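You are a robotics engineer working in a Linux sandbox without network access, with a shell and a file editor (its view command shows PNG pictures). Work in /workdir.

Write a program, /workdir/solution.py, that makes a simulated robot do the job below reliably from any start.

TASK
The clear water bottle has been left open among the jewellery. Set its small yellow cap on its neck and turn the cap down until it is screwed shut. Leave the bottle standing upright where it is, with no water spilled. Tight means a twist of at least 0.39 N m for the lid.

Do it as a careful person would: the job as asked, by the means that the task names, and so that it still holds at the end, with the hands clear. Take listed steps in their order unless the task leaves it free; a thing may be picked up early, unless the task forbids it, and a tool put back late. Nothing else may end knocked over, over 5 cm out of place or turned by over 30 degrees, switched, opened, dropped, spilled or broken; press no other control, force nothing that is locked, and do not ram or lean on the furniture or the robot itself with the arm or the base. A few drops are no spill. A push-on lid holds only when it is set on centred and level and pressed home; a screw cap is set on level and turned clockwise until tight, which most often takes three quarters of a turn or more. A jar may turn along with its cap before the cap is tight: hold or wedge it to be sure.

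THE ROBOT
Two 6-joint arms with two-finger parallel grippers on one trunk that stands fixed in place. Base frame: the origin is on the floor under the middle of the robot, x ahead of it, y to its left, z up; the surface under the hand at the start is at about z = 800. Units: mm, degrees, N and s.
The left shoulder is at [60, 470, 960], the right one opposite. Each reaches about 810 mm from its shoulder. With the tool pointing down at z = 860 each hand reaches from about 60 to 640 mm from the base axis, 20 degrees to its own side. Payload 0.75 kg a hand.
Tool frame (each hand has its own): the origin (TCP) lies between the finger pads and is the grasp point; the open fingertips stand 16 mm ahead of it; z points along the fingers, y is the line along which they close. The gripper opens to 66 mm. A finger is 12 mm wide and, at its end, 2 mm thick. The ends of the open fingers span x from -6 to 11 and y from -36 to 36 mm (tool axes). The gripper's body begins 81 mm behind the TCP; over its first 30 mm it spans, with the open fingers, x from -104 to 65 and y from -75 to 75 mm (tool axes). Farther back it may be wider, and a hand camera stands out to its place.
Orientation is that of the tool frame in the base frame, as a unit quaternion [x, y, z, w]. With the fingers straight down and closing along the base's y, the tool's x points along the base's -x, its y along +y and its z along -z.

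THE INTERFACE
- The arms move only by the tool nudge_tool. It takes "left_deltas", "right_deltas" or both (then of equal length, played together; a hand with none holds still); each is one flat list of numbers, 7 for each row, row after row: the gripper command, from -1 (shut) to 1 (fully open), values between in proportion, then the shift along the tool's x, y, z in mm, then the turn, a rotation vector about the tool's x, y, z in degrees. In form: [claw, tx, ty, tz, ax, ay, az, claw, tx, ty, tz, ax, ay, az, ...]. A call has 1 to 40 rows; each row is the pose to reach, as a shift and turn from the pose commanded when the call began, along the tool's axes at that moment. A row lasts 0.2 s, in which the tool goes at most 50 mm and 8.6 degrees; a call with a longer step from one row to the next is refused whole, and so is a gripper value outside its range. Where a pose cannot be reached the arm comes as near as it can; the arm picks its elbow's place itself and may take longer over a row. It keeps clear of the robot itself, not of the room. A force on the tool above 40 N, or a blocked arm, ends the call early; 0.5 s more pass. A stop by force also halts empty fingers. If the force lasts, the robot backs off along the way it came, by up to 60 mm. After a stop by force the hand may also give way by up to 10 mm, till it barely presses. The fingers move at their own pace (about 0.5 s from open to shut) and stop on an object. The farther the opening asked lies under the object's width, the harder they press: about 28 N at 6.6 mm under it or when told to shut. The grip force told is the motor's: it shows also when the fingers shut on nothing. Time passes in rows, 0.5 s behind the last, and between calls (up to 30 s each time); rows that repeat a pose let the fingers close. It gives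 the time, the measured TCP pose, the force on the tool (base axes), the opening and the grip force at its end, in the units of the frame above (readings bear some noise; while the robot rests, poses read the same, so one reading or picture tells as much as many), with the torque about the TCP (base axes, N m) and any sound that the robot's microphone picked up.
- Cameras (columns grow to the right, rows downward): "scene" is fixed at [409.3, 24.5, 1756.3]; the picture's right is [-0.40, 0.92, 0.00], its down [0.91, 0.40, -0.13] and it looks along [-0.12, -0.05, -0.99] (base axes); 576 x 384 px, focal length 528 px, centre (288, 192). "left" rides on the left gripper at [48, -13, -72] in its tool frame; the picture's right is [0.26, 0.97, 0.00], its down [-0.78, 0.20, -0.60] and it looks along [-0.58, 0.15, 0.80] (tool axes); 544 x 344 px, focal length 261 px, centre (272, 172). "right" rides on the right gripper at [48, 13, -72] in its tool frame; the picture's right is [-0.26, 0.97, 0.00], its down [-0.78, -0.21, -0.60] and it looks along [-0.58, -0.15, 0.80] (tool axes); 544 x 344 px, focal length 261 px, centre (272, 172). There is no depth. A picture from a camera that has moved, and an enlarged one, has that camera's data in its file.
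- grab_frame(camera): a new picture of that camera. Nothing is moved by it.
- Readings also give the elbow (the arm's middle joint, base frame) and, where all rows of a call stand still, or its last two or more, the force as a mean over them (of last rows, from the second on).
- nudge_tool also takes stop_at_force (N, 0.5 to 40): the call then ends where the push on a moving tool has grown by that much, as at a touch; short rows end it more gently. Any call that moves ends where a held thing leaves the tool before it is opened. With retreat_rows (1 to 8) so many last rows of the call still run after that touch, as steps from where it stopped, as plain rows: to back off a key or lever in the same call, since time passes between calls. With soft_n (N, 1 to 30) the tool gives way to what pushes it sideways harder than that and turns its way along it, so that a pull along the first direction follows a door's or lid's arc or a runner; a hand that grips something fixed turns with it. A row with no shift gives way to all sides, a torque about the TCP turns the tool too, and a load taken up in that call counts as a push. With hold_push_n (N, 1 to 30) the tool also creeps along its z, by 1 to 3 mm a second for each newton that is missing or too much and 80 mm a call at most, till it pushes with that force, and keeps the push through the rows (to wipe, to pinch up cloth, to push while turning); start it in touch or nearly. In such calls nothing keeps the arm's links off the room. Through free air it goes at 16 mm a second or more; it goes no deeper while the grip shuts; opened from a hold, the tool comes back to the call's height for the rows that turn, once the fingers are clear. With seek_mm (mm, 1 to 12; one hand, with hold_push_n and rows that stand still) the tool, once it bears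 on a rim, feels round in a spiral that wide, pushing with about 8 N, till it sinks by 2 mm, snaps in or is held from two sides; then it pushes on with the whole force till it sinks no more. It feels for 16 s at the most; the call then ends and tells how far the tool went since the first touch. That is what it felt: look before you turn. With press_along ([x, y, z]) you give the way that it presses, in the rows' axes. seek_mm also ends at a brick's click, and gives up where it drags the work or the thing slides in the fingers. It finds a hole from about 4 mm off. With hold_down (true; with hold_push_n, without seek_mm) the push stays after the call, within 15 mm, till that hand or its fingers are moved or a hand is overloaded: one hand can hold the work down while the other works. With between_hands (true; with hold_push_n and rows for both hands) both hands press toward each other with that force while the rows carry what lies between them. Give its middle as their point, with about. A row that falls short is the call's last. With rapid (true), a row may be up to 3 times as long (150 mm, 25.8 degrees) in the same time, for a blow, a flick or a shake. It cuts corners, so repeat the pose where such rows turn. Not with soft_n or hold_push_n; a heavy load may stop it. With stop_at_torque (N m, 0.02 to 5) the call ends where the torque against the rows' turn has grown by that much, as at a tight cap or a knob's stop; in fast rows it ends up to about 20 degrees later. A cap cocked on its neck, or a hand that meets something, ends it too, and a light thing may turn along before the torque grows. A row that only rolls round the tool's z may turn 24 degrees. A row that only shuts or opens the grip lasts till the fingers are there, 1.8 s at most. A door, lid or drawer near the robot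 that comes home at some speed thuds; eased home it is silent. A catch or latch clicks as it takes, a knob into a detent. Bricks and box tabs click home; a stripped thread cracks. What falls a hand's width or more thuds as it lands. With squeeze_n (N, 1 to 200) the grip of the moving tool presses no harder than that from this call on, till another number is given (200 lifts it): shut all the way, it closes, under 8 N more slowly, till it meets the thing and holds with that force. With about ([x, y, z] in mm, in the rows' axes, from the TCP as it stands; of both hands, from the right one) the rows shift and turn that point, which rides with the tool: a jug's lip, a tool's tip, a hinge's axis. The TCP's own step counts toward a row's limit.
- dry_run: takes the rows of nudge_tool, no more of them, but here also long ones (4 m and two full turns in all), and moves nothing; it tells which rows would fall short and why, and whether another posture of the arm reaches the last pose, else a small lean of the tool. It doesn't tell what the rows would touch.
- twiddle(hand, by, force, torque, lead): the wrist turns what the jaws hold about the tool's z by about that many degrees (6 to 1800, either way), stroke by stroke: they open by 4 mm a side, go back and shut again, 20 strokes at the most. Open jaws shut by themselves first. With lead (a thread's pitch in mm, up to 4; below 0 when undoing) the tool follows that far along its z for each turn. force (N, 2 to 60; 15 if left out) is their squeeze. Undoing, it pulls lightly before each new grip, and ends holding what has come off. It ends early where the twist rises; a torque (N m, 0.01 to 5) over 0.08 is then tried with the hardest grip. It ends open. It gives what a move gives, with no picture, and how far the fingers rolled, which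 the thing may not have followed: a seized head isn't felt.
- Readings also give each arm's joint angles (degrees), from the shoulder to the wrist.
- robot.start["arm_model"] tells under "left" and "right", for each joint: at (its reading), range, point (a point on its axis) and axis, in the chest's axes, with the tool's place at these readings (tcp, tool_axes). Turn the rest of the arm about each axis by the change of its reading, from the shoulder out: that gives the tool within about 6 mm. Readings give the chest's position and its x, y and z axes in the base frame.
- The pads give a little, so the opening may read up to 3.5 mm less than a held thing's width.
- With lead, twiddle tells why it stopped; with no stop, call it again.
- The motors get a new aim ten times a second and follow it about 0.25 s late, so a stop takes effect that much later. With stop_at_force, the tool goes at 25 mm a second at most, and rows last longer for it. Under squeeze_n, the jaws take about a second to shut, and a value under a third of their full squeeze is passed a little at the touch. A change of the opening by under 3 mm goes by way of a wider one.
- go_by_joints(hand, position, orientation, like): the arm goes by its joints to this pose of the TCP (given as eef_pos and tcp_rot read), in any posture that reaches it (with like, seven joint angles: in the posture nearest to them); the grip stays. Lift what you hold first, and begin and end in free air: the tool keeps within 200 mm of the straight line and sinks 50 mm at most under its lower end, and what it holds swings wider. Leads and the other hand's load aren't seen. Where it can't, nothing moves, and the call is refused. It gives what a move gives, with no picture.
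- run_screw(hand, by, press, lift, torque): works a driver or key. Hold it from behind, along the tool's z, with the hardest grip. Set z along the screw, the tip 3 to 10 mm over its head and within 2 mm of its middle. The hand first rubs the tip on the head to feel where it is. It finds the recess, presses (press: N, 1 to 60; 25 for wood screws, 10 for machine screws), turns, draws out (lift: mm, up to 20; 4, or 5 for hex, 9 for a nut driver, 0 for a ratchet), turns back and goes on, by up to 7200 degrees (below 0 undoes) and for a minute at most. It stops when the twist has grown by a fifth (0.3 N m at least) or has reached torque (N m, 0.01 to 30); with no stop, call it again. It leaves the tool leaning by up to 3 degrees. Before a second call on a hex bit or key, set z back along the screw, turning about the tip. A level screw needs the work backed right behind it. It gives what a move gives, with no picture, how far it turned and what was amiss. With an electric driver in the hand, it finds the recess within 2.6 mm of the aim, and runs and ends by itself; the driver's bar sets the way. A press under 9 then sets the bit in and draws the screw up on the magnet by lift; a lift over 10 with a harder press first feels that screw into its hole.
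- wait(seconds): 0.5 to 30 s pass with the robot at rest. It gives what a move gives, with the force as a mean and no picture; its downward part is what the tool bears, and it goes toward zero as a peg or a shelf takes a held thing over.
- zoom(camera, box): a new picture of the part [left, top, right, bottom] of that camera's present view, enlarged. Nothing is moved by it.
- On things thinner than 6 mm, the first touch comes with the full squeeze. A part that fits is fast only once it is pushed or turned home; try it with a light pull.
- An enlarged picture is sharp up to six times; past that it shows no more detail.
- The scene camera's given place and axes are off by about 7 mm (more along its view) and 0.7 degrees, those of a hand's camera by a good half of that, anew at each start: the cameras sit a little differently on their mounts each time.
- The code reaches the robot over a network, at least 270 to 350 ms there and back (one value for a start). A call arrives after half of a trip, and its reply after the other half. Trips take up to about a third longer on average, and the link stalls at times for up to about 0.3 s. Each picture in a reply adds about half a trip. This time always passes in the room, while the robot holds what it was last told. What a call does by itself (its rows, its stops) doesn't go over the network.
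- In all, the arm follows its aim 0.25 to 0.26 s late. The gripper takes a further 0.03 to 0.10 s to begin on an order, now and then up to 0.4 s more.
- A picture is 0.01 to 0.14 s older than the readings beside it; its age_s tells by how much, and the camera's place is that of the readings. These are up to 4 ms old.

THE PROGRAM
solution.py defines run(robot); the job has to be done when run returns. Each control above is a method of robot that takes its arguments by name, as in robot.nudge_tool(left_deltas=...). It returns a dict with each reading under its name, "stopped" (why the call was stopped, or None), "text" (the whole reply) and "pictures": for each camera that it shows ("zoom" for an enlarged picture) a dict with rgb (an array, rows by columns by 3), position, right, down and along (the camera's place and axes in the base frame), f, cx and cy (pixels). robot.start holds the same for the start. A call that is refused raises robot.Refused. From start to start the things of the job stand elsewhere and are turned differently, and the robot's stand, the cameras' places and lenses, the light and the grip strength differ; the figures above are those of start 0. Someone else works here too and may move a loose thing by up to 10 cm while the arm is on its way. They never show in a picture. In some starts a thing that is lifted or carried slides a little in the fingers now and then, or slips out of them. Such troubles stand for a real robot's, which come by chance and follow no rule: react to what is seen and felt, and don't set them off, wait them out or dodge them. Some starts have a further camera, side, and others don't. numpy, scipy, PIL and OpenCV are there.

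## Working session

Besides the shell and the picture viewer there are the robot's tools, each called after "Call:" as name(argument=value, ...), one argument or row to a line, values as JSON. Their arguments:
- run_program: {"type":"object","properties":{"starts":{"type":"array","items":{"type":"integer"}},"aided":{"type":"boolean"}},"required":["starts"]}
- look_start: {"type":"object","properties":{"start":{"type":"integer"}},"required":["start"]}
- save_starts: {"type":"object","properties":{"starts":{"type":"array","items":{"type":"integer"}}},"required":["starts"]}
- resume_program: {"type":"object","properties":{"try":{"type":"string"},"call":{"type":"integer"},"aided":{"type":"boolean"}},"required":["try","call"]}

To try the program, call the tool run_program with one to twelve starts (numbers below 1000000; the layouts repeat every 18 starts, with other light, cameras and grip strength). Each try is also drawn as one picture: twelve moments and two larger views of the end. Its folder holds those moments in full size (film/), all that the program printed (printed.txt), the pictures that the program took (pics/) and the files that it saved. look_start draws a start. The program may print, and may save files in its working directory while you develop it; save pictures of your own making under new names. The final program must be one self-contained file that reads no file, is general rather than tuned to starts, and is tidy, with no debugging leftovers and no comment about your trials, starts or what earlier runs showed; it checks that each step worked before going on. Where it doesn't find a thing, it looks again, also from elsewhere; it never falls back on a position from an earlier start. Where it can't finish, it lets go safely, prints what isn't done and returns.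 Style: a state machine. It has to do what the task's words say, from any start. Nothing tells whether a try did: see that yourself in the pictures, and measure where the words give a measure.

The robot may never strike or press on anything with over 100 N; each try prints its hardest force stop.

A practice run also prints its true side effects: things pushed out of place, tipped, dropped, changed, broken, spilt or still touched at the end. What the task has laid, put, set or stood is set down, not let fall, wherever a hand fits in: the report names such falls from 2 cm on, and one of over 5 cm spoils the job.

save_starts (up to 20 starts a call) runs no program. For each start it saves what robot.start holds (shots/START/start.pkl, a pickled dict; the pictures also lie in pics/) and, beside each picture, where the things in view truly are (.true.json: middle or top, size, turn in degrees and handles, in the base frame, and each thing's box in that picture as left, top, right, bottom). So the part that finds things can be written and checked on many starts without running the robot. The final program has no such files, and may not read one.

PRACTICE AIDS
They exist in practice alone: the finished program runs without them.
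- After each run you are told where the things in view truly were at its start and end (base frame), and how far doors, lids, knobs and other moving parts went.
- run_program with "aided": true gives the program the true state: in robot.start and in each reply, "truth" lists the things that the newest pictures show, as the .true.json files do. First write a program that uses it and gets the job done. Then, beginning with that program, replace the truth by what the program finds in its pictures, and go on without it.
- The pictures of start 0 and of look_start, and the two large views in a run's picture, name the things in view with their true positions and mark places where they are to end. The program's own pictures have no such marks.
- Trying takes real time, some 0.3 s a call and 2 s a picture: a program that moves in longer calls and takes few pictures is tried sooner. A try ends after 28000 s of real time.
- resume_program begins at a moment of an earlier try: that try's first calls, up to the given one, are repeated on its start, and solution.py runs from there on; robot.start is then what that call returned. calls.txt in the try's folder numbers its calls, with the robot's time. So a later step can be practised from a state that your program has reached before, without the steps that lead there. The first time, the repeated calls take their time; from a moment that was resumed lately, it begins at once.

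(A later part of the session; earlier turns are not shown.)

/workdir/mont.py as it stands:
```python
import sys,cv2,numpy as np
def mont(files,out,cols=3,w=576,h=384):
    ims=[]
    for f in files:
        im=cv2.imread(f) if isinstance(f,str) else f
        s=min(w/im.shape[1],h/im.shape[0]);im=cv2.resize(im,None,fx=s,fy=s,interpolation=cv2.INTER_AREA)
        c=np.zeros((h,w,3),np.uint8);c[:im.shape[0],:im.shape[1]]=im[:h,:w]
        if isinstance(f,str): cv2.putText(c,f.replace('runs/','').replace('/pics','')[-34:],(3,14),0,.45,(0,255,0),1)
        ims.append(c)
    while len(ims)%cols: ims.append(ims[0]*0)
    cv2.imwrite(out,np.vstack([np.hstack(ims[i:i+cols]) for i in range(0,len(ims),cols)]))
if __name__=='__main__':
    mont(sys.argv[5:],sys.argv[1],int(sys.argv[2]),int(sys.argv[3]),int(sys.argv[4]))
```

```bash
cd /workdir && cat main.py
```

```text
"""Screw the yellow cap onto the open water bottle, which stays where it stands.

The arm nearer to the bottle (the capper) takes the cap with its hand leaning, sets it on the
neck and turns it in strokes about the bottle's axis.  The other arm (the holder) holds the
bottle by its shoulder.  The arms' readings are off by more than the cap's play, so each hand
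is steered by what its own camera sees.  Units: mm, degrees, N, N m.
"""
from collections import Counter, namedtuple

import cv2
import numpy as np
from scipy.ndimage import map_coordinates
from scipy.optimize import least_squares
from scipy.spatial.transform import Rotation

UP = np.array([0.0, 0.0, 1.0])

# The things.  A profile lists (radius, height over the middle).
TABLE = 800.0
WORK_AREA = np.array([(200.0, -520.0), (800.0, 520.0)])
CAP_PROFILE = np.array([(15.5, -6.5), (16.0, -5.9), (16.0, -5.2), (15.5, 3.9), (15.05, 5.2),
                        (14.35, 6.05), (13.1, 6.5)])
RING_PROFILE = np.array([(15.35, -2.0), (15.35, 1.3), (14.8, 2.0)])  # yellow band on the neck
RING_BORE = 14.25
FLANGE_RADIUS = 16.4
CAP_Z = TABLE + 6.5
RING_Z = TABLE + 199.5
BOTTLE_HEIGHTS = TABLE + np.array([135.0, 190.0, 235.0, 300.0])
BOTTLE_RADII = np.array([32.0, 17.0, 17.0, -60.0])

# Heights of the cap's middle over the ring's.
ON_RIM = 20.5
ON_THREAD = 16.0
SCREWED_HOME = 11.6

# The hands.  Points are in the tool's frame.
WRIST_TO_TCP = 200.0
FULL_REACH = 604.0          # from the shoulder to the wrist
EASY_REACH = 588.0
LEAN = 45.0
TRAVEL_Z = 1085.0
PICK_POINT = np.array([4.8, 0.0, 11.2])
TURN_POINT = np.array([5.5, 0.0, 9.8])
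HOLD_BELOW_RING = 35.0
HANDS_APART = 80.0          # least angle between the two hands round the bottle
HAND_BOXES = [((-8, 12), 40, (-20, 16)), ((-20, 30), 62, (-81, -20)), ((-35, 65), 75, (-115, -72)),
              ((-135, -35), 28, (-135, -78)), ((-45, 45), 45, (-240, -115))]
# How far a joint's aim has to lead before friction lets the joint follow, either way.
LEAD_UP = np.array([0.15, 0.4, 0.35, 0.3, 0.2, 0.25])
LEAD_DOWN = np.array([-0.15, -1.3, -0.35, -0.3, -0.35, -0.25])

TIGHT = 0.39
TWIST_AIM = 0.56
TWIST_RISING = 0.28


# ---------------------------------------------------------------- geometry

def norm(v):
    return float(np.linalg.norm(v))


def unit(v):
    return np.asarray(v, float) / norm(v)


def rotation(vector):
    return Rotation.from_rotvec(vector, degrees=True).as_matrix()


def rotation_vector(matrix):
    return Rotation.from_matrix(matrix).as_rotvec(degrees=True)


def angle_between(a, b):
    return float(np.degrees(np.arctan2(norm(np.cross(a, b)), a @ b)))


def aligning(a, b):
    """The least rotation that takes direction a to direction b."""
    axis = np.cross(a, b)
    return rotation(axis / (norm(axis) + 1e-12) * angle_between(a, b))


def bearing(v):
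    return float(np.degrees(np.arctan2(v[1], v[0])))


def ahead(heading):
    return rotation(UP * heading)[:, 0]


def attitude(heading, lean):
    """Tool axes with the fingers leaning from straight down toward a heading, closing level."""
    return rotation(UP * heading) @ rotation([0, 180 - lean, 0])


def at_height(point, z):
    return np.array([point[0], point[1], z])


def frame_about(axis, toward):
    x = unit(toward - axis * (toward @ axis))
    return np.c_[x, np.cross(axis, x), axis]


def circle(radius, z, degrees):
    a = np.radians(degrees)
    return np.c_[radius * np.cos(a), radius * np.sin(a), np.full(len(a), z)]


def lattice(*ticks):
    return np.stack(np.meshgrid(*ticks), -1).reshape(-1, len(ticks))


def normals_of(tangents):
    return np.c_[tangents[:, 1], -tangents[:, 0]] / np.linalg.norm(tangents, axis=1)[:, None]


def bottle_clearance(position, axes, bottle):
    """The level gap between a hand at this pose and the bottle."""
    hull = np.concatenate([lattice(np.linspace(*x, 5), np.linspace(-y, y, 7), np.linspace(*z, 4))
                           for x, y, z in HAND_BOXES]) @ axes.T + position
    radii = np.interp(hull[:, 2], BOTTLE_HEIGHTS, BOTTLE_RADII)
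    return float(np.min(np.linalg.norm(hull[:, :2] - bottle[:2], axis=1) - radii))


# ---------------------------------------------------------------- seeing

Sighting = namedtuple("Sighting", "centre axis contrast fit")


class View:
    """A picture with its camera."""

    def __init__(self, picture, shift=0.0):
        self.rgb = np.asarray(picture["rgb"], np.float32)
        self.position = np.asarray(picture["position"], float) + shift
        self.axes = np.c_[picture["right"], picture["down"], picture["along"]]
        self.f = float(picture["f"])
        self.middle = np.array([picture["cx"], picture["cy"]], float)
        self.size = np.array(self.rgb.shape[1::-1])

    def project(self, points):
        local = (points - self.position) @ self.axes
        return self.middle + self.f * local[..., :2] / np.maximum(local[..., 2:], 1.0)

    def ray(self, pixel):
        return unit(self.axes @ np.r_[(pixel - self.middle) / self.f, 1.0])

    def scale(self, point):
        """Pixels to the millimetre at a point."""
        return self.f / max((point - self.position) @ self.axes[:, 2], 10.0)

    def yellowness(self, blur):
        rgb = cv2.GaussianBlur(self.rgb, (0, 0), max(blur, 0.6))
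        return 3 * (rgb[..., 1] - rgb[..., 2]) / (rgb.sum(-1) + 30)

    def brightness(self, blur):
        return np.log(cv2.GaussianBlur(self.rgb.mean(-1), (0, 0), max(blur, 0.6)) + 5)


def sample(image, pixels):
    return map_coordinates(image, [pixels[..., 1] - 0.5, pixels[..., 0] - 0.5], order=1, cval=np.nan)


def step_between(image, inside, outside):
    return np.nan_to_num(sample(image, inside) - sample(image, outside))


def silhouette(view, profile, centre, frame, count=160):
    """Points (in the given frame) on a turned body's outline, and its normals in the picture."""
    surface = np.concatenate([circle(r, z, np.arange(0, 360, 3)) for r, z in profile])
    pixels = view.project(centre + surface @ frame.T)
    hull = cv2.convexHull(pixels.astype(np.float32), returnPoints=False).ravel()
    hull = np.r_[hull, hull[0]]
    sides = np.diff(pixels[hull], axis=0)
    length = np.r_[0, np.cumsum(np.linalg.norm(sides, axis=1))]
    marks = (np.arange(count) + 0.5) * length[-1] / count
    points = np.stack([np.interp(marks, length, column) for column in surface[hull].T], -1)
    return points, normals_of(sides[np.searchsorted(length, marks) - 1])


def cap_outline(view, centre, axis):
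    frame = frame_about(axis, view.position - centre)
    points, normals = silhouette(view, CAP_PROFILE, centre, frame)
    return points @ frame.T, normals


def ring_outline(view, centre, axis):
    """The edges of as much of the ring as the neck and its flange leave in sight."""
    frame = frame_about(axis, view.position - centre)
    points, normals = silhouette(view, RING_PROFILE, centre, frame)
    steepness = unit(view.position - centre) @ axis
    from_above = steepness > 0.9
    visible = from_above | (points[:, 0] > -4)
    radius, z = (RING_BORE, RING_PROFILE[-1, 1]) if steepness > 0 else (FLANGE_RADIUS, RING_PROFILE[0, 1])
    inner = circle(radius, z, np.linspace(-1, 1, 81) * 178 if from_above else np.linspace(-70, 70, 51))
    pixels = view.project(centre + inner @ frame.T)
    inward = normals_of(np.gradient(pixels, axis=0))
    inward *= np.sign(np.sum(inward * (view.project(centre + 2 * z * axis) - pixels)))
    return np.r_[points[visible], inner] @ frame.T, np.r_[normals[visible], inward]


def match_outline(view, outline, guess, axis, slack):
    """Slide an outline round a guess; give its best yellow contrast and where that is."""
    scale, distance = view.scale(guess), norm(guess - view.position)
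    yellow = view.yellowness(0.5 * scale)
    frame = frame_about(unit(guess - view.position), view.axes[:, 0])
    ticks = np.arange(-slack, slack + 0.1, 1.1)
    shifts = lattice(ticks, ticks) @ frame[:, :2].T
    best = (-np.inf, guess)
    for depth in np.linspace(-slack, slack, 2 * round(slack / distance / 0.05) + 3)[1:-1] * 1.2:
        centre = guess + depth * frame[:, 2]
        points, normals = (a[::3] for a in outline(view, centre, axis))
        pixels = view.project(centre + shifts[:, None] + points)
        steps = step_between(yellow, pixels - 0.8 * scale * normals, pixels + max(1.6 * scale, 1.8) * normals)
        scores = np.tanh(steps / 0.15).mean(1)
        if scores.max() > best[0]:
            best = (float(scores.max()), centre + shifts[scores.argmax()])
    return best


def fit_outline(view, outline, centre, axis):
    """Draw an outline onto the picture's edges; give centre, axis and the share that fits."""
    scale, expected_axis = view.scale(centre), axis
    yellow, bright = view.yellowness(0.12 * scale), view.brightness(0.12 * scale)
    for span in (2.5, 2.0, 1.5, 1.2, 1.0, 0.8, 0.8):
        points, normals = outline(view, centre, axis)
        offsets = np.linspace(-1, 1, 61) * max(span * scale, 2.5)
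        probes = view.project(centre + points)[:, None] + normals[:, None] * offsets[:, None]
        half = max(1.0, 0.2 * scale) * normals[:, None]
        steps = step_between(yellow, probes - half, probes + half)
        if outline is cap_outline and span < 1.3:
            # Glare whitens the cap's top, whose edge then shows in brightness alone.
            dimming = step_between(bright, probes - half, probes + half)
            steps += dimming * ((points @ axis > 5) & (dimming.max(1) > 0.08))[:, None]
        strength = steps.max(1)
        weights = np.clip(strength / (np.percentile(strength, 60) + 1e-6), 0, 1) * (strength > 0.03)
        edges = probes[np.arange(len(points)), steps.argmax(1)]
        tilts = frame_about(axis, view.axes @ [1.0, 0.3, 0.2])[:, :2]

        def misses(change):
            moved = centre + change[:3] + points @ rotation(tilts @ change[3:]).T
            return np.sum((view.project(moved) - edges) * normals, 1) / scale

        def residuals(change):
            miss, soft = misses(change), 0.15 * span
            tilt = np.degrees(rotation(tilts @ change[3:]) @ axis - expected_axis)
            return np.r_[weights * np.sign(miss) * soft * np.sqrt(np.log1p((miss / soft) ** 2)),
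                         0.02 * tilt, 0.002 * change[:3]]

        change = least_squares(residuals, np.zeros(5), method="lm", max_nfev=120).x
        fitting = (np.abs(misses(change)) < max(0.35, 1.2 / scale)) & (weights > 0.3)
        centre, axis = centre + change[:3], rotation(tilts @ change[3:]) @ axis
    return centre, axis, float(fitting.mean())


def find(view, outline, guess, slack, axis=UP):
    """The cap or the ring within slack of a guess, or None."""
    if view is None:
        return None
    contrast, centre = match_outline(view, outline, guess, axis, slack)
    if contrast < 0.22:
        return None
    centre, axis, fit = fit_outline(view, outline, centre, axis)
    return Sighting(centre, axis, contrast, fit) if fit > 0.45 and contrast + fit > 0.85 else None


def likely_places(view, outline, z, count=4):
    """The places at height z in the work area that look most like an outline in a wide view."""
    yellow = view.yellowness(0.8)
    spots = cv2.GaussianBlur(cv2.morphologyEx(yellow, cv2.MORPH_TOPHAT, np.ones(
        (7, 7) if outline is ring_outline else (41, 41), np.uint8)) * np.clip(yellow, 0, None), (0, 0), 1.5)
    matches = []
    for _ in range(150):
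        pixel = cv2.minMaxLoc(spots)[3]
        ray = view.ray(np.array(pixel) + 0.5)
        place = view.position + ray * (z - view.position[2]) / min(ray[2], -1e-3)
        cv2.circle(spots, pixel, max(5, int(14 * view.scale(place))), -1.0, -1)
        if np.all(place[:2] > WORK_AREA[0]) and np.all(place[:2] < WORK_AREA[1]):
            matches.append(match_outline(view, outline, place, UP, 19.0))
            if len(matches) == 16:
                break
    places = []
    for _, place in sorted(matches, key=lambda match: -match[0]):
        if all(norm(place - other) > 15 for other in places):
            places.append(place)
    return places[:count]


def mount_error(view, position, axes, opening):
    """How far a hand's camera sits off its stated place (tool axes), told by the fingertips."""
    edge, onward, within = [], [], []
    for side in (-1, 1):
        near = np.array([7.5, side * opening / 2, 16.0])
        far, back = near - [10, 0, 0], near + [0, 2.2 * side, 0]
        for start, way in ((near, far - near), (far, [-3.3, 0, -25]), (back, [4.8, 7 * side, -20])):
            for share in np.linspace(0.15, 0.85, 10):
                edge.append(start + share * np.array(way))
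                onward.append(edge[-1] + unit(way))
                within.append([2, side * (opening / 2 + 3), 6])
    edge, onward, within = (position + np.array(p) @ axes.T for p in (edge, onward, within))
    shift, score = np.zeros(3), 0.0
    for step, count, blur in ((2.0, 8, 3.0), (0.7, 4, 1.5), (0.2, 4, 0.8)):
        pixels = view.project(edge - shift)
        normals = normals_of(view.project(onward - shift) - pixels)
        normals *= 1.5 * blur * np.sign(np.sum(normals * (pixels - view.project(within - shift)), 1))[:, None]
        ticks = step * np.arange(-count, count + 1)
        shifts = shift + lattice(ticks, ticks, ticks)
        pixels = view.project(edge - shifts[:, None])
        scores = np.tanh(step_between(view.brightness(blur), pixels + normals, pixels - normals) / 0.6).mean(1)
        shift, score = shifts[scores.argmax()], float(scores.max())
    return axes.T @ shift, score


# ---------------------------------------------------------------- the robot

class Stopped(Exception):
    """A move ended early."""


class GiveUp(Exception):
    """The job cannot be finished."""


class Link:
    """The robot with its newest readings."""

    def __init__(self, robot):
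        self.robot = robot
        self.readings = dict(robot.start)

    def call(self, control, **arguments):
        reply = getattr(self.robot, control)(**arguments)
        self.readings.update(reply)
        return reply


class Camera:
    """A fixed camera."""

    aim_error = 0.012  # radians

    def __init__(self, link, name):
        self.link, self.name = link, name
        self.lens = View(link.robot.start["pictures"][name])

    def shift(self):
        return np.zeros(3)

    def placed(self):
        return self.lens

    def wide(self):
        return View(self.link.call("grab_frame", camera=self.name)["pictures"][self.name], self.shift())

    def close_up(self, point, radius):
        """An enlarged picture round a point, or None where that is out of view."""
        lens = self.placed()
        pixel, half = lens.project(point), max(radius * lens.scale(point), 24) * np.array([1.3, 1.0])
        if np.any(pixel < 0) or np.any(pixel > lens.size):
            return None
        box = np.r_[np.maximum(pixel - half, 0), np.minimum(pixel + half, lens.size)]
        reply = self.link.call("zoom", camera=self.name, box=[int(edge) for edge in box])
< truncated lines 367-593 >
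...   arm.park()
                    return place
        return None

    def find_bottle(self):
        self.bottle = self.look_for(ring_outline, RING_Z)
        if self.bottle is None:
            raise GiveUp("the bottle is nowhere to be seen")

    def plan_headings(self):
        """Share the room round the bottle: the holder's heading and the ends of a stroke."""
        capper, holder, away = self.capper, self.holder, self.capper.side
        hold = self.bottle - HOLD_BELOW_RING * UP
        self.hold_heading = holder.bearing_to(hold)
        for _ in range(25):
            if holder.stretch(hold, attitude(self.hold_heading + away, 90)) < FULL_REACH - 6:
                self.hold_heading += away
        top = self.bottle + 30 * UP
        headings = [heading for heading in capper.bearing_to(top) + np.arange(-50, 51)
                    if capper.stretch(top - 4 * ahead(heading), attitude(heading, LEAN)) < EASY_REACH + 6
                    and away * (self.hold_heading - heading) >= HANDS_APART]
        if len(headings) < 20 or holder.distance_to(hold) > FULL_REACH + WRIST_TO_TCP + 25:
            raise GiveUp("the bottle stands beyond the reach of both hands together")
        self.first_heading, self.last_heading = headings[-1], headings[0]

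    def pick_heading(self, arm, cap):
        """The heading from which a hand gets at a cap on the table best, or None."""
        choices = []
        for change in range(-80, 81, 4):
            heading = arm.bearing_to(cap) + change
            axes = attitude(heading, LEAN)
            position = cap - axes @ PICK_POINT
            gap = min(bottle_clearance(place, axes, self.bottle) for place in
                      (position, position + 60 * UP - 40 * ahead(heading)))
            if gap > 8 and arm.stretch(position, axes) < EASY_REACH:
                choices.append((min(gap, 55) - 0.3 * abs(change), heading))
        return max(choices)[1] if choices else None

    def see_neck(self, slack, cap=None, cap_axis=None):
        """Sight the ring and the cap in one picture of the capper's; None if either is missed.

        The cap is looked for at the given place, else on the neck.
        """
        middle = self.ring + 6 * self.axis if cap is None else (self.ring + cap) / 2
        view = self.capper.camera.close_up(middle, 22 + norm(middle - self.ring) + slack / 2)
        ring = find(view, ring_outline, self.ring, slack, self.axis)
        if ring is None:
            return None
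        self.ring, self.axis = ring.centre, unit(self.axis + 2 * ring.axis)
        if cap is None:
            cap, cap_axis = self.ring + 12 * self.axis, self.axis
        return find(view, cap_outline, cap, 6.0, cap_axis)

    def over_ring(self, cap):
        """A sighted cap's distance from the bottle's axis and its height over the ring."""
        height = float((cap.centre - self.ring) @ self.axis)
        return norm(cap.centre - self.ring - height * self.axis), height

    def note_grasp(self, cap):
        self.held = self.capper.axes.T @ (cap.centre - self.capper.position)
        self.held_axis = self.capper.axes.T @ cap.axis

    def cap_in_fingers(self):
        return self.capper.claw < 0 and 26 < self.capper.opening < 35

    def close_on_cap(self, cap, heading, grasp, look):
        """Bring the open fingers round a sighted cap, looking again after each move, and shut them."""
        arm, axis = self.capper, cap.axis
        for attempt in range(7):
            axes = aligning(UP, axis) @ attitude(heading, LEAN)
            miss = cap.centre - arm.point(grasp)
            if np.all(np.abs(rotation(-UP * heading) @ miss) < np.array([1.6, 1.0, 1.0]) + 0.15 * attempt):
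                arm.grip(-1)
                self.note_grasp(cap)
                return self.cap_in_fingers()
            above = 18.0 if miss[2] < -30 else 1.5 if miss[2] < -8 else 0.0
            arm.steer(cap.centre - axes @ grasp + above * UP, axes)
            cap = look(cap)
            if cap is None:
                return False
            axis = unit(2 * axis + cap.axis)
        return False

    def open_over_neck(self):
        """Ease the push, open the capper's fingers and lift them just clear of the cap."""
        arm = self.capper
        arm.go(at_height(arm.command[0], max(arm.command[0][2], arm.position[2] + 3)))
        arm.grip(0.8)
        arm.steer(arm.position + 22 * UP, arm.axes, 15.0)

    def release_bottle(self):
        arm = self.holder
        arm.grip(1)
        self.holding = False
        arm.steer(arm.position + 15 * UP, arm.axes)
        self.withdraw_holder()

    def withdraw_holder(self):
        """Back the level hand away and swing it down in the arm's own plane."""
        arm = self.holder
        arm.go(arm.command[0] - 80 * ahead(arm.heading), pace=15.0)
        heading = arm.bearing_to(self.bottle)
        base = arm.shoulder + min(arm.distance_to(self.bottle) - 130, 520) * ahead(heading)
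        arm.go(at_height(base, 1020), attitude(heading, 90))
        arm.go(at_height(base - 40 * ahead(heading), TRAVEL_Z + 20), attitude(heading, 20))
        arm.park()

    def put_cap_down(self):
        """Set the carried cap back where it was picked up."""
        arm = self.capper
        heading = self.pick_heading(arm, self.cap)
        axes = attitude(arm.bearing_to(self.cap) if heading is None else heading, LEAN)
        arm.rise()
        arm.go(at_height(self.cap, TRAVEL_Z), axes)
        arm.go(at_height(self.cap, TABLE + 50))
        for _ in range(12):
            z = arm.position[2]
            arm.go(arm.command[0] - 6 * UP, pace=3.0)
            if z - arm.position[2] < 1.5 and arm.position[2] - arm.command[0][2] > 10:
                break
        arm.grip(1)
        self.carrying = False
        arm.rise()

    def let_go_safely(self):
        steps = []
        if self.carrying:
            steps.append(self.capper.park)
        elif self.on_neck:
            steps += [self.open_over_neck, self.capper.park]
        if self.holding:
            steps.append(self.release_bottle)
        if self.carrying:
            steps.append(self.put_cap_down)
        for step in steps + [self.capper.park]:
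            try:
                step()
            except (Stopped, self.link.robot.Refused) as reason:
                print(f"While letting go: {reason}")

    # ---- states

    def prepare(self):
        for arm in self.arms:
            for lean in (20, 5, 30):
                arm.park(lean=lean)
                if arm.camera.calibrate():
                    break
            else:
                raise GiveUp(f"the {arm.name} camera does not show its fingers")
        return self.locate

    def locate(self):
        self.find_bottle()
        self.cap = self.look_for(cap_outline, CAP_Z)
        if self.cap is None:
            raise GiveUp("the cap is nowhere to be seen")
        self.capper, self.holder = sorted(self.arms, key=lambda arm: arm.distance_to(self.bottle))
        self.plan_headings()
        return self.pick_cap

    def pick_cap(self):
        arm = self.capper
        heading = self.pick_heading(arm, self.cap)
        if heading is None:
            raise GiveUp("the cap lies out of reach")
        axes = attitude(heading, LEAN)
        lookout = self.cap - axes @ PICK_POINT + 60 * UP - 40 * ahead(heading)
        arm.go(at_height(lookout, TRAVEL_Z), axes, 35.0)
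        arm.go(lookout)
        cap = arm.camera.see(cap_outline, self.cap, 40.0)
        if cap is not None and self.close_on_cap(
                cap, heading, PICK_POINT, lambda last: arm.camera.see(cap_outline, last.centre, 9.0, last.axis)):
            self.carrying = True
            return self.lift_cap
        arm.grip(1)
        arm.park()
        return self.locate

    def lift_cap(self):
        arm = self.capper
        arm.go(arm.command[0] + 60 * UP - 40 * ahead(arm.heading), pace=12.0)
        arm.rise()
        heading = (self.first_heading + self.last_heading) / 2
        arm.go(at_height(self.bottle - 110 * ahead(heading), TRAVEL_Z), attitude(heading, LEAN))
        return self.hold_bottle if self.cap_in_fingers() else self.recover

    def hold_bottle(self):
        arm = self.holder
        heading = arm.bearing_to(self.bottle)
        base = arm.shoulder + min(arm.distance_to(self.bottle) - 130, 520) * ahead(heading)
        arm.go(at_height(base - 40 * ahead(heading), TRAVEL_Z + 20), attitude(heading, 20), 35.0)
        arm.go(at_height(base, 1020), attitude(heading, 90))
        forward, level = ahead(self.hold_heading), attitude(self.hold_heading, 90)
        arm.go(self.bottle - 95 * forward, level)
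        ring, axis = arm.camera.see(ring_outline, self.bottle, 42.0), UP
        for short in (40, 0, 0, 0):
            if ring is None:
                break
            axis = unit(axis + 2 * (ring.axis - forward * (ring.axis @ forward)))
            axes = aligning(UP, axis) @ level
            miss = arm.axes.T @ (ring.centre - 8 * axis - arm.position)
            if abs(miss[1]) < 2 and abs(miss[2]) < 4:
                break
            arm.steer(ring.centre - 8 * axis - short * forward, axes)
            ring = arm.camera.see(ring_outline, ring.centre, 10.0, axis)
        if ring is not None:
            for _ in range(3):
                goal = ring.centre - HOLD_BELOW_RING * axis
                arm.steer(goal, axes, 8.0)
                if abs((goal - arm.position) @ axes[:, 1]) < 0.8 and abs(goal[2] - arm.position[2]) < 3:
                    break
            self.holding = True
            arm.grip(-1)
            if 36 < arm.opening < 63:
                return self.survey_neck
            self.release_bottle()
        else:
            self.withdraw_holder()
        return self.relocate_bottle

    def relocate_bottle(self):
        self.capper.park(lean=LEAN)
        self.find_bottle()
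        self.plan_headings()
        return self.hold_bottle

    def survey_neck(self):
        """Sight the neck from both ends of the stroke, ending over it at the stroke's start."""
        arm = self.capper
        if not self.cap_in_fingers():
            return self.recover
        self.ring, self.axis, places = self.bottle, UP, []
        for heading, height, slack in ((self.last_heading, 62, 36.0), (self.first_heading, 44, 22.0)):
            axes = attitude(heading, LEAN)
            arm.go(self.ring + height * UP - 15 * ahead(heading) - axes @ self.held, axes)
            ring = arm.camera.see(ring_outline, self.ring, slack)
            if ring is None:
                raise GiveUp("the neck is not to be seen")
            self.ring, self.axis = ring.centre, ring.axis
            places.append(ring.centre)
        self.drift = places[0] - places[1]
        return self.seat_cap

    def seat_cap(self):
        """Bring the cap level and centred over the rim, and lower it onto the thread."""
        arm, tilts = self.capper, []
        for _ in range(14):
            if not self.cap_in_fingers():
                return self.recover
            cap = self.see_neck(8.0, arm.point(self.held), arm.axes @ self.held_axis)
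            if cap is None:
                break
            self.note_grasp(cap)
            tilts.append(self.held_axis)
            aside, height = self.over_ring(cap)
            if height < ON_THREAD and aside < 2.5:
                self.carrying, self.on_neck, self.turned = False, True, 0.0
                return self.turn_cap
            if height > ON_RIM + 10:
                goal = ON_RIM + 6
            elif height < ON_RIM - 2 or (aside < 1.2 and height < ON_RIM + 4):
                goal = ON_THREAD - 4
            else:
                goal = ON_RIM + 1.5
            axes = aligning(arm.axes @ unit(np.mean(tilts[-3:], 0)), self.axis) @ arm.axes
            arm.steer(self.ring + goal * self.axis - axes @ self.held, axes, 5.0)
        arm.rise(pace=10.0)
        return self.survey_neck

    def turn_cap(self):
        """One clockwise stroke about the bottle's axis, pushing lightly, until the twist is there."""
        arm = self.capper
        pivot, start_axes = arm.point(self.held), arm.axes
        stroke = self.first_heading - self.last_heading
        aim, angle, strained, twists = (arm.position - 4 * UP, arm.axes), 0.0, 0.0, [0.0]
        while angle < stroke - 1 and strained < 24:
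            step = min(4.0 if twists[-1] > TWIST_RISING else 11.0, stroke - angle)
            angle += step
            axes = rotation(-self.axis * angle) @ start_axes
            last, aim = aim, (pivot + self.drift * angle / stroke - 4 * UP - axes @ self.held, axes)
            arm.steer(*aim, after=last)
            if not self.cap_in_fingers():
                break
            # Joint friction adds to the turning wrist's reading and takes from the holding one's.
            twists.append((arm.reading("moment")[2] - self.holder.reading("moment")[2]) / 2)
            strained += step * (min(twists[-2:]) > TWIST_RISING)
            self.turned += step
            self.twist = max(self.twist, min(twists[-2:]))
            if self.twist > TWIST_AIM:
                break
        self.open_over_neck()
        if self.twist > TWIST_AIM or strained >= 24:
            return self.inspect
        if self.turned > 1000:
            raise GiveUp("the cap turns without getting tight")
        return self.regrip

    def regrip(self):
        """Swing the open hand back to the stroke's start and take the cap anew."""
        arm = self.capper
        self.ring = arm.point(self.held) - 34 * UP
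        at_end = abs(arm.heading - self.last_heading) < 8
        before = self.see_neck(12.0)
        axes = aligning(UP, self.axis) @ attitude(self.first_heading, LEAN)
        self.ring = self.ring - self.drift * (self.first_heading - arm.heading) / (self.first_heading - self.last_heading)
        arm.go(self.ring + 36 * UP - axes @ TURN_POINT, axes)
        cap = self.see_neck(14.0)
        if cap is None:
            return self.recover
        if before is not None and at_end:
            self.drift = before.centre - cap.centre
        if self.close_on_cap(cap, self.first_heading, TURN_POINT, lambda last: self.see_neck(6.0)):
            return self.turn_cap
        self.open_over_neck()
        return self.regrip

    def inspect(self):
        """The cap resists: see that it sits low and level and that the twist was enough."""
        self.ring = self.capper.point(self.held) - 34 * UP
        cap = self.see_neck(12.0)
        if cap is None:
            return self.recover
        if self.over_ring(cap)[1] > SCREWED_HOME or self.twist < TIGHT + 0.05:
            self.twist = 0.0
            return self.regrip
        return self.finish

    def finish(self):
        self.capper.park()
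        self.release_bottle()
        print(f"Done: the cap is screwed home, turned {self.turned:.0f} degrees to {self.twist:.2f} N m.")
        return None

    def recover(self):
        raise GiveUp("something went wrong")


def run(robot):
    Job(robot).run()
```

```bash
cd /workdir && cat hook.py && cat show.py && ls && ls runs
```

```text
# ================= development hook (not part of the final file)
import pickle, time as _t, traceback
np.set_printoptions(precision=1,suppress=True,linewidth=200)
_LOG=[];_TXT=[];_J=[None];_N=[0]
def _p(*a): _TXT.append(' '.join(str(x) for x in a))
def _truth():
    T={t['name']:t for t in _J[0].link.readings.get('truth',[])}
    return ' '.join(f"{n[0]}{np.array(T[n]['centre'],int)}y{T[n]['yaw']:.0f}t{T[n]['tilt']}" for n in('water bottle','lid') if n in T)
_call=Link.call
def _c(self,control,**k):
    r=_call(self,control,**k);_N[0]+=1
    if control in('zoom','grab_frame'):
        p=dict(list(r['pictures'].values())[0]);p['rgb']=cv2.imencode('.png',np.ascontiguousarray(p['rgb']))[1]
        cam=[c for c in _J[0].fixed_cameras+[a.camera for a in _J[0].arms] if c.name==k['camera']][0]
        p['position']=p['position']+cam.shift()
        _LOG.append(dict(cam=k['camera'],pic=p,finds=[],call=_N[0],truth=r.get('truth'),now={a:b for a,b in self.readings.items() if a.startswith(('left_','right_'))}))
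    elif control=='nudge_tool':
        for a in _J[0].arms:
            if a.name+'_deltas' in k:
                o=[b for b in _J[0].arms if b is not a][0]
                odd=[l for l in r['text'].split('\n') if not l.startswith(('left_','right_','time','chest','left joints','right joints'))]
                _p(f"#{_N[0]} {r['time']} {a.name[0]}",a.position,'e',a.position-a.command[0],f"h{a.heading:.0f}",'F',a.reading('contact_force').round().astype(int),'Mz %.2f %.2f Mt %.2f'%(a.reading('moment')[2],o.reading('moment')[2],a.reading('moment')@a.axes[:,2]),'g',a.opening,a.reading('grip_force'),'q',np.delete(a.reading('joint angles'),2).round().astype(int),_truth(),*odd)
    return r
Link.call=_c
_find=find
def find(view,outline,guess,slack,axis=UP,*a,**k):
    s=_find(view,outline,guess,slack,axis,*a,**k)
    if view is None: _p('   OUT OF VIEW');return s
    e=_LOG[-1];e['finds'].append((outline.__name__,np.array(guess),slack,np.array(axis),None if s is None else tuple(s)))
    t=f"   p{len(_LOG)-1} {e['cam']} {outline.__name__[:4]}"
    if s is None:_p(t,'MISS',guess)
    else:
        arm=[a for a in _J[0].arms if a.name==e['cam']]
        _p(t,s.centre,'d',s.centre-guess,'tilt',np.degrees(s.axis[:2]),f"{s.contrast:.2f} {s.fit:.2f}",*(['tool',arm[0].axes.T@(s.centre-arm[0].position)] if arm else []))
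    return s
_or=Job.over_ring
def _o(self,cap):
    r=_or(self,cap);_p('   OVER %.1f %.1f ang %.1f'%(*r,angle_between(cap.axis,self.axis)));return r
Job.over_ring=_o
def _wrap(n):
    f=getattr(Job,n)
    def g(self,*a):
        _p('STATE',n,self.link.readings['time'],f"turned {self.turned:.0f} twist {self.twist:.2f} heads {self.hold_heading:.0f} {self.first_heading:.0f} {self.last_heading:.0f} drift",self.drift);return f(self,*a)
    g.__name__=n;setattr(Job,n,g)
_names=[n for n in vars(Job) if callable(getattr(Job,n)) and not n.startswith('__')]
for _n in _names[_names.index('prepare'):]+['let_go_safely']:_wrap(_n)
def run(robot):
    j=_J[0]=Job(robot)
    try: (globals().get('EXP') or Job.run)(j)
    finally:
        _p('END',j.link.readings['time'],'mount',*[a.camera.error for a in j.arms],'cpu %.0f'%_t.process_time())
        open('log.txt','w').write('\n'.join(_TXT)+'\n');pickle.dump(_LOG,open('log.pkl','wb'))
import sys,pickle
from main import *
import main
from mont import mont
def load(run):
    log=pickle.load(open(f'runs/{run}/log.pkl','rb'))
    return log
def view_of(e):
    p=dict(e['pic']);p['rgb']=cv2.imdecode(p['rgb'],1);return View(p)
def draw(e,label=''):
    v=view_of(e);im=cv2.resize(v.rgb[:,:,::-1].astype(np.uint8),None,fx=2,fy=2)
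    for name,guess,slack,axis,s in e['finds']:
        c,a=(guess,axis) if s is None else s[:2]
        for u in v.project(c+getattr(main,name)(v,c,a)[0])[::2]:cv2.circle(im,tuple((u*2).astype(int).tolist()),2,(0,0,255) if s is None else (0,255,0),-1)
    if e['cam'] in('left','right'):im=im[::-1,::-1].copy()
    cv2.putText(im,label,(5,35),0,1.2,(0,255,0),2);return im
if __name__=='__main__':
    ims=[]
    for arg in sys.argv[2:]:
        run,sel=arg.split(':');log=load(run)
        ims+=[draw(log[i],f"{run[4:]} p{i} {log[i]['cam']}") for i in eval(f'[{sel}]')]
    k=int(sys.argv[1]);mont(ims,'/tmp/m.png',k,1600//k,1012//k)
arm2.py
base.py
dv.py
e1.py
e2.py
e3.py
e4.py
e5.py
hook.py
kin.py
main.py
mk.sh
mont.py
ov.py
pics
runs
shots
show.py
solution.py
start0
t1.py
t2.py
t3.py
t4.py
t5.py
t6.py
t7.py
vis.py
002_start3
003_start3
004_start0
005_start0
005_start8
008_start0
009_start0
010_start0
011_start0
```

```bash
cd /workdir && sed -n 360,600p main.py
```

```text
        lens = self.placed()
        pixel, half = lens.project(point), max(radius * lens.scale(point), 24) * np.array([1.3, 1.0])
        if np.any(pixel < 0) or np.any(pixel > lens.size):
            return None
        box = np.r_[np.maximum(pixel - half, 0), np.minimum(pixel + half, lens.size)]
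        reply = self.link.call("zoom", camera=self.name, box=[int(edge) for edge in box])
        return View(reply["pictures"]["zoom"], self.shift())

    def see(self, outline, guess, slack, axis=UP):
        return find(self.close_up(guess, 20 + slack), outline, guess, slack, axis)

    def confirm(self, outline, guess, z, slack=12.0):
        """Where a thing near the guess is, if its size in the picture suits the height z."""
        seen = self.see(outline, guess, slack)
        if seen is None or seen.contrast + seen.fit < 1.05:
            return None
        origin = self.placed().position
        ray, by_size = unit(seen.centre - origin), norm(seen.centre - origin)
        slope = max(-ray[2], 0.05)
        by_height = (origin[2] - z) / slope
        errors = np.array([0.03 * by_size, (8 + self.aim_error * by_size) / slope])
        if abs(by_size - by_height) > 2.5 * norm(errors):
            return None
        return at_height(origin + ray * np.average([by_size, by_height], weights=errors ** -2), z)

    def search(self, outline, z):
        """Where in the work area the cap or the ring is, or None."""
        for guess in likely_places(self.wide(), outline, z):
            place = self.confirm(outline, guess, z)
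            if place is not None:
                return place
        return None


class HandCamera(Camera):
    """A camera on a hand.  It gives places as that arm's readings have them."""

    aim_error = 0.07

    def __init__(self, arm):
        super().__init__(arm.link, arm.name)
        self.arm = arm
        self.mount = arm.axes.T @ (self.lens.position - arm.position)
        self.mount_axes = arm.axes.T @ self.lens.axes
        self.error = np.zeros(3)

    def shift(self):
        return self.arm.axes @ self.error

    def placed(self):
        self.lens.position = self.arm.point(self.mount + self.error)
        self.lens.axes = self.arm.axes @ self.mount_axes
        return self.lens

    def calibrate(self):
        self.error = np.zeros(3)
        self.error, score = mount_error(self.wide(), self.arm.position, self.arm.axes, self.arm.opening)
        return score > 0.25


class Arm:
    """One arm, moved to poses in the base frame."""

    def __init__(self, link, name):
        self.link, self.name = link, name
        self.side = 1 if name == "left" else -1
        self.model = link.robot.start["arm_model"][name]
        self.chest_axes = np.array(link.readings["chest axes"]).T
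        self.shoulder = link.readings["chest position"] + self.chest_axes @ self.model["point"][1]
        self.command = (self.position, self.axes)
        self.claw = 1.0
        self.camera = HandCamera(self)

    def reading(self, what):
        return np.array(self.link.readings[f"{self.name}_{what}"], float)

    @property
    def position(self):
        return self.reading("eef_pos")

    @property
    def axes(self):
        return Rotation.from_quat(self.reading("tcp_rot")).as_matrix()

    @property
    def opening(self):
        return float(self.reading("grip_width"))

    @property
    def heading(self):
        return bearing(np.cross(self.axes[:, 1], UP))

    def point(self, in_tool):
        return self.position + self.axes @ in_tool

    def distance_to(self, point):
        return norm((point - self.shoulder)[:2])

    def bearing_to(self, point):
        return bearing(point - self.shoulder)

    def stretch(self, position, axes):
        return norm(position - WRIST_TO_TCP * axes[:, 2] - self.shoulder)

    def within_reach(self, position, axes):
        """The position, drawn level toward the shoulder as far as the arm's length demands."""
        wrist = position - WRIST_TO_TCP * axes[:, 2] - self.shoulder
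        excess = norm(wrist[:2]) - np.sqrt(FULL_REACH ** 2 - wrist[2] ** 2)
        return position - max(excess, 0.0) * unit(at_height(wrist, 0))

    def jacobian(self):
        """The tool's motion (see motion) for a degree of each joint."""
        turn, shift, points, directions = np.eye(3), np.zeros(3), [], []
        changes = self.reading("joint angles") - self.model["at"]
        for point, axis, change in zip(self.model["point"], self.model["axis"], changes):
            if norm(axis) > 0.5:
                points.append(turn @ point + shift)
                directions.append(turn @ unit(axis))
                step = rotation(directions[-1] * change)
                turn, shift = step @ turn, step @ (shift - points[-1]) + points[-1]
        levers = np.cross(directions, turn @ self.model["tcp"] + shift - points)
        return np.radians(np.r_[self.chest_axes @ levers.T, WRIST_TO_TCP * self.chest_axes @ np.transpose(directions)])

    @staticmethod
    def motion(start, end):
        """Shift and turn between two poses, the turn as an arc about the wrist."""
        return np.r_[end[0] - start[0], WRIST_TO_TCP * np.radians(rotation_vector(end[1] @ start[1].T))]

    def play(self, poses):
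        for first in range(0, len(poses), 40):
            origin, frame = self.command
            rows = []
            for position, axes in poses[first:first + 40]:
                self.command = (self.within_reach(position, axes), axes)
                rows += [self.claw, *(frame.T @ (self.command[0] - origin)), *rotation_vector(frame.T @ axes)]
            reply = self.link.call("nudge_tool", **{f"{self.name}_deltas": [float(x) for x in rows]})
            if reply["stopped"]:
                self.command = (self.position, self.axes)
                raise Stopped(reply["stopped"])

    def go(self, position, axes=None, pace=25.0):
        """Command a straight move, pace mm a row."""
        origin, frame = self.command
        turn = np.zeros(3) if axes is None else rotation_vector(axes @ frame.T)
        rows = int(max(norm(position - origin) / pace, norm(turn) / 6.0)) + 1
        self.play([(origin + (position - origin) * share, rotation(turn * share) @ frame)
                   for share in np.arange(1, rows + 1) / rows])

    def steer(self, position, axes, pace=10.0, after=None):
        """Move to a nearby pose, with each joint's aim leading by what its friction takes.

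        In touch with something, give the pose aimed at before as after: no push builds up then.
        """
        jacobian, here = self.jacobian(), (self.position, self.axes)
        inverse = np.linalg.solve(jacobian.T @ jacobian + 0.02 * np.eye(6), jacobian.T)
        need = inverse @ self.motion(after or here, (self.within_reach(position, axes), axes))
        offset = np.zeros(6) if after else self.motion(here, self.command)
        lead = inverse @ offset
        wanted = np.where(need > 0, LEAD_UP, LEAD_DOWN)
        enough = (np.abs(need) < 3) & (lead / wanted > 1)
        offset += jacobian @ (np.where(enough, 0, wanted - lead) * np.clip(np.abs(need) / 0.1, 0, 1))
        self.go(position + offset[:3], rotation(np.degrees(offset[3:] / WRIST_TO_TCP)) @ axes, pace)

    def grip(self, claw):
        self.claw = claw
        self.play([self.command] * 2)

    def rise(self, z=TRAVEL_Z, pace=25.0):
        if self.command[0][2] < z - 1:
            self.go(at_height(self.command[0], z), pace=pace)

    def park(self, heading=45.0, lean=20.0):
        """Draw the hand back toward its shoulder, looking over the table."""
        heading *= -self.side
        self.rise()
        self.go(at_height(self.shoulder + 340 * ahead(heading), 1140), attitude(heading, lean), 35.0)


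# ---------------------------------------------------------------- the job

class Job:
    """A state machine: each state is a method that checks its step and gives the next state."""

    VISITS = {"locate": 8, "pick_cap": 8, "hold_bottle": 5, "seat_cap": 6, "regrip": 30, "turn_cap": 30,
              "inspect": 6, "recover": 6}

    def __init__(self, robot):
        self.link = Link(robot)
        self.arms = [Arm(self.link, "left"), Arm(self.link, "right")]
        self.fixed_cameras = [Camera(self.link, name) for name in robot.start["pictures"]
                              if name not in ("left", "right")]
        self.fixed_cameras.sort(key=lambda camera: camera.lens.axes[2, 2])
        self.capper, self.holder = self.arms
        self.bottle = self.cap = None       # rough places of the ring and of the loose cap
        self.ring = self.axis = None        # the ring and the bottle's axis as the capper sees them
        self.held = self.held_axis = None   # the cap in the capper's tool frame
        self.hold_heading = self.first_heading = self.last_heading = 0.0
        self.drift = np.zeros(3)            # how the neck seems to move to the capper over a stroke
        self.carrying = self.holding = self.on_neck = False
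        self.turned = self.twist = 0.0

    def run(self):
        state, visits = self.prepare, Counter()
        try:
            while state is not None:
                visits[state.__name__] += 1
                if visits[state.__name__] > self.VISITS.get(state.__name__, 10):
                    raise GiveUp(f"the step '{state.__name__}' keeps failing")
                try:
                    state = state()
                except Stopped:
                    state = self.recover
        except (GiveUp, self.link.robot.Refused) as reason:
            self.let_go_safely()
            where = "on the neck but not known to be tight" if self.on_neck else "not on the bottle"
            print(f"Not done: the cap is {where}; {reason}.")

    # ---- finding and planning

    def look_for(self, outline, z):
        """Search with the fixed cameras, then with the free hands' from several places."""
        for camera in self.fixed_cameras:
            place = camera.search(outline, z)
            if place is not None:
                return place
        free = [arm for arm in self.arms
                if not (self.carrying if arm is self.capper else self.holding)]
        for heading, lean in ((45, 20), (45, 40), (20, 30), (70, 30), (30, 52), (45, 0)):
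            for arm in free:
                arm.park(heading, lean)
                place = arm.camera.search(outline, z)
                if place is not None:
                    arm.park()
                    return place
        return None

    def find_bottle(self):
        self.bottle = self.look_for(ring_outline, RING_Z)
        if self.bottle is None:
            raise GiveUp("the bottle is nowhere to be seen")
```

```bash
cd /workdir && cat main.py hook.py > solution.py && python -c "import solution"
```

```text
(no output)
```

Call:
run_program(
  starts=[0,4,14],
  aided=true,
)

```text
start 0: the program ran to its end; ended at 97 s after 56 calls; force stops 0; side effects: none; picture: runs/012_start0/film.png
truly, at the start (base frame, mm): water bottle middle [478.0, 25.0, 907.0], turned 34.0 degrees; lid middle [370.0, -30.0, 806.0], turned -90.0 degrees; rose gold butterfly bracelet middle [599.0, -132.0, 854.0], turned -88.0 degrees; rose gold butterfly bracelet chain middle [596.0, -93.0, 844.0]; rose gold marquise ring middle [529.0, -310.0, 820.0], turned -88.0 degrees
truly, at the end (base frame, mm): water bottle middle [479.0, 25.0, 907.0], turned 34.0 degrees; lid middle [361.0, -50.0, 806.0], turned -91.0 degrees; rose gold marquise ring middle [529.0, -310.0, 820.0], turned -88.0 degrees; gold bar ring middle [510.0, -373.0, 820.0], turned -91.0 degrees; pearl sprig ring middle [552.0, -309.0, 820.0], turned -88.0 degrees; rose gold bar ring middle [531.0, -374.0, 820.0], turned -91.0 degrees; silver knot ring middle [581.0, -241.0, 820.0], turned -92.0 degrees; rose gold butterfly bracelet chain middle [599.0, -170.0, 844.0]; rose gold butterfly bracelet middle [599.0, -132.0, 854.0], turned -88.0 degrees; rose gold wreath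 ring middle [552.0, -373.0, 819.0], turned -91.0 degrees; shell ring tray middle [564.0, -309.0, 811.0], turned -88.0 degrees; wreath ring tray middle [545.0, -375.0, 811.0], turned -91.0 degrees; dull gold band middle [535.0, 355.0, 805.0], turned -80.0 degrees; green ring dish middle [550.0, 340.0, 809.0], turned -90.0 degrees; rose gold blossom ring middle [602.0, -242.0, 819.0], turned -91.0 degrees; gold wreath ring middle [573.0, -373.0, 819.0], turned -91.0 degrees
Not done: the cap is not on the bottle; the neck is not to be seen.

start 4: the program ran to its end; ended at 156 s after 106 calls; force stops 0; side effects: none; picture: runs/012_start4/film.png
truly, at the start (base frame, mm): water bottle middle [449.0, -99.0, 906.0], turned -120.0 degrees; lid middle [370.0, -130.0, 806.0], turned -90.0 degrees; cleaning drawer middle [403.0, 40.0, 699.0], slid to 0.0 (shut 0.0, open 280.0)
truly, at the end (base frame, mm): water bottle middle [449.0, -100.0, 906.0], turned -129.0 degrees; lid middle [449.0, -100.0, 1010.0], turned 59.0 degrees; scale tare key middle [498.0, 364.0, 819.0], slid to -0.0 (shut 0.0, open 2.0); rose gold butterfly bracelet middle [599.0, -232.0, 854.0], turned -88.0 degrees; dull gold band middle [535.0, 255.0, 805.0], turned -80.0 degrees; rose gold butterfly bracelet chain middle [596.0, -193.0, 844.0]; rose gold butterfly bracelet chain middle [599.0, -270.0, 844.0]; green ring dish middle [550.0, 240.0, 809.0], turned -90.0 degrees; rose gold knot ring middle [559.0, -341.0, 820.0], turned -91.0 degrees; dull silver twist ring middle [562.0, 222.0, 805.0], turned -30.0 degrees; rose gold marquise ring middle [530.0, -409.0, 820.0], turned -88.0 degrees; silver knot ring middle [581.0, -340.0, 820.0], turned -92.0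 degrees; silver butterfly bracelet middle [636.0, -231.0, 854.0], turned -88.0 degrees; pearl sprig ring middle [552.0, -408.0, 820.0], turned -88.0 degrees; silver butterfly bracelet chain middle [634.0, -194.0, 846.0]; bracelet display block middle [618.0, -232.0, 827.0], turned -90.0 degrees
truly, parts that move: cleaning drawer slides from 0 (shut) to 280 (open) mm: 0 at the start, 0 to 0 on the way, 0 at the end; scale tare key slides from 0 (shut) to 2 (open) mm: -0 at the start, -0 to -0 on the way, -0 at the end
Done: the cap is screwed home, turned 278 degrees to 0.58 N m.

start 14: the program ran to its end; ended at 74 s after 42 calls; force stops 0; side effects: none; picture: runs/012_start14/film.png
truly, at the start (base frame, mm): water bottle middle [513.0, 181.0, 906.0], turned 2.0 degrees; lid middle [370.0, -80.0, 806.0], turned -90.0 degrees; green ring dish middle [550.0, 290.0, 809.0], turned -90.0 degrees; rose gold butterfly bracelet chain middle [596.0, -143.0, 844.0]
truly, at the end (base frame, mm): water bottle middle [513.0, 181.0, 906.0], turned 3.0 degrees; lid middle [310.0, 92.0, 806.0], turned -33.0 degrees; rose gold marquise ring middle [529.0, -360.0, 820.0], turned -88.0 degrees; rose gold butterfly bracelet chain middle [599.0, -220.0, 844.0]; dull gold band middle [535.0, 305.0, 805.0], turned -80.0 degrees; pearl sprig ring middle [552.0, -359.0, 820.0], turned -88.0 degrees; gold bar ring middle [510.0, -423.0, 820.0], turned -91.0 degrees; green ring dish middle [550.0, 290.0, 809.0], turned -90.0 degrees; dull silver twist ring middle [562.0, 272.0, 805.0], turned -30.0 degrees; rose gold spiral ring middle [572.0, -358.0, 819.0], turned -88.0 degrees; rose gold bar ring middle [531.0, -424.0, 820.0], turned -91.0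 degrees; shell ring tray middle [564.0, -359.0, 811.0], turned -88.0 degrees; knot ring tray middle [594.0, -292.0, 811.0], turned -91.0 degrees; bracelet display block middle [618.0, -182.0, 827.0], turned -90.0 degrees; rose gold wreath ring middle [552.0, -422.0, 819.0], turned -91.0 degrees; wreath ring tray middle [545.0, -425.0, 811.0], turned -91.0 degrees
truly, parts that move: cleaner start key slides from 0 (shut) to 2 (open) mm: -0 at the start, -0 to -0 on the way, -0 at the end; cleaner lid turns from 0 (shut) to 105 (open) degrees: -0 at the start, -0 to -0 on the way, -0 at the end
While letting go: stopped in row 8 (left hand): the held thing left the tool; the commanded pose is now the measured one
Not done: the cap is not on the bottle; the neck is not to be seen.
```

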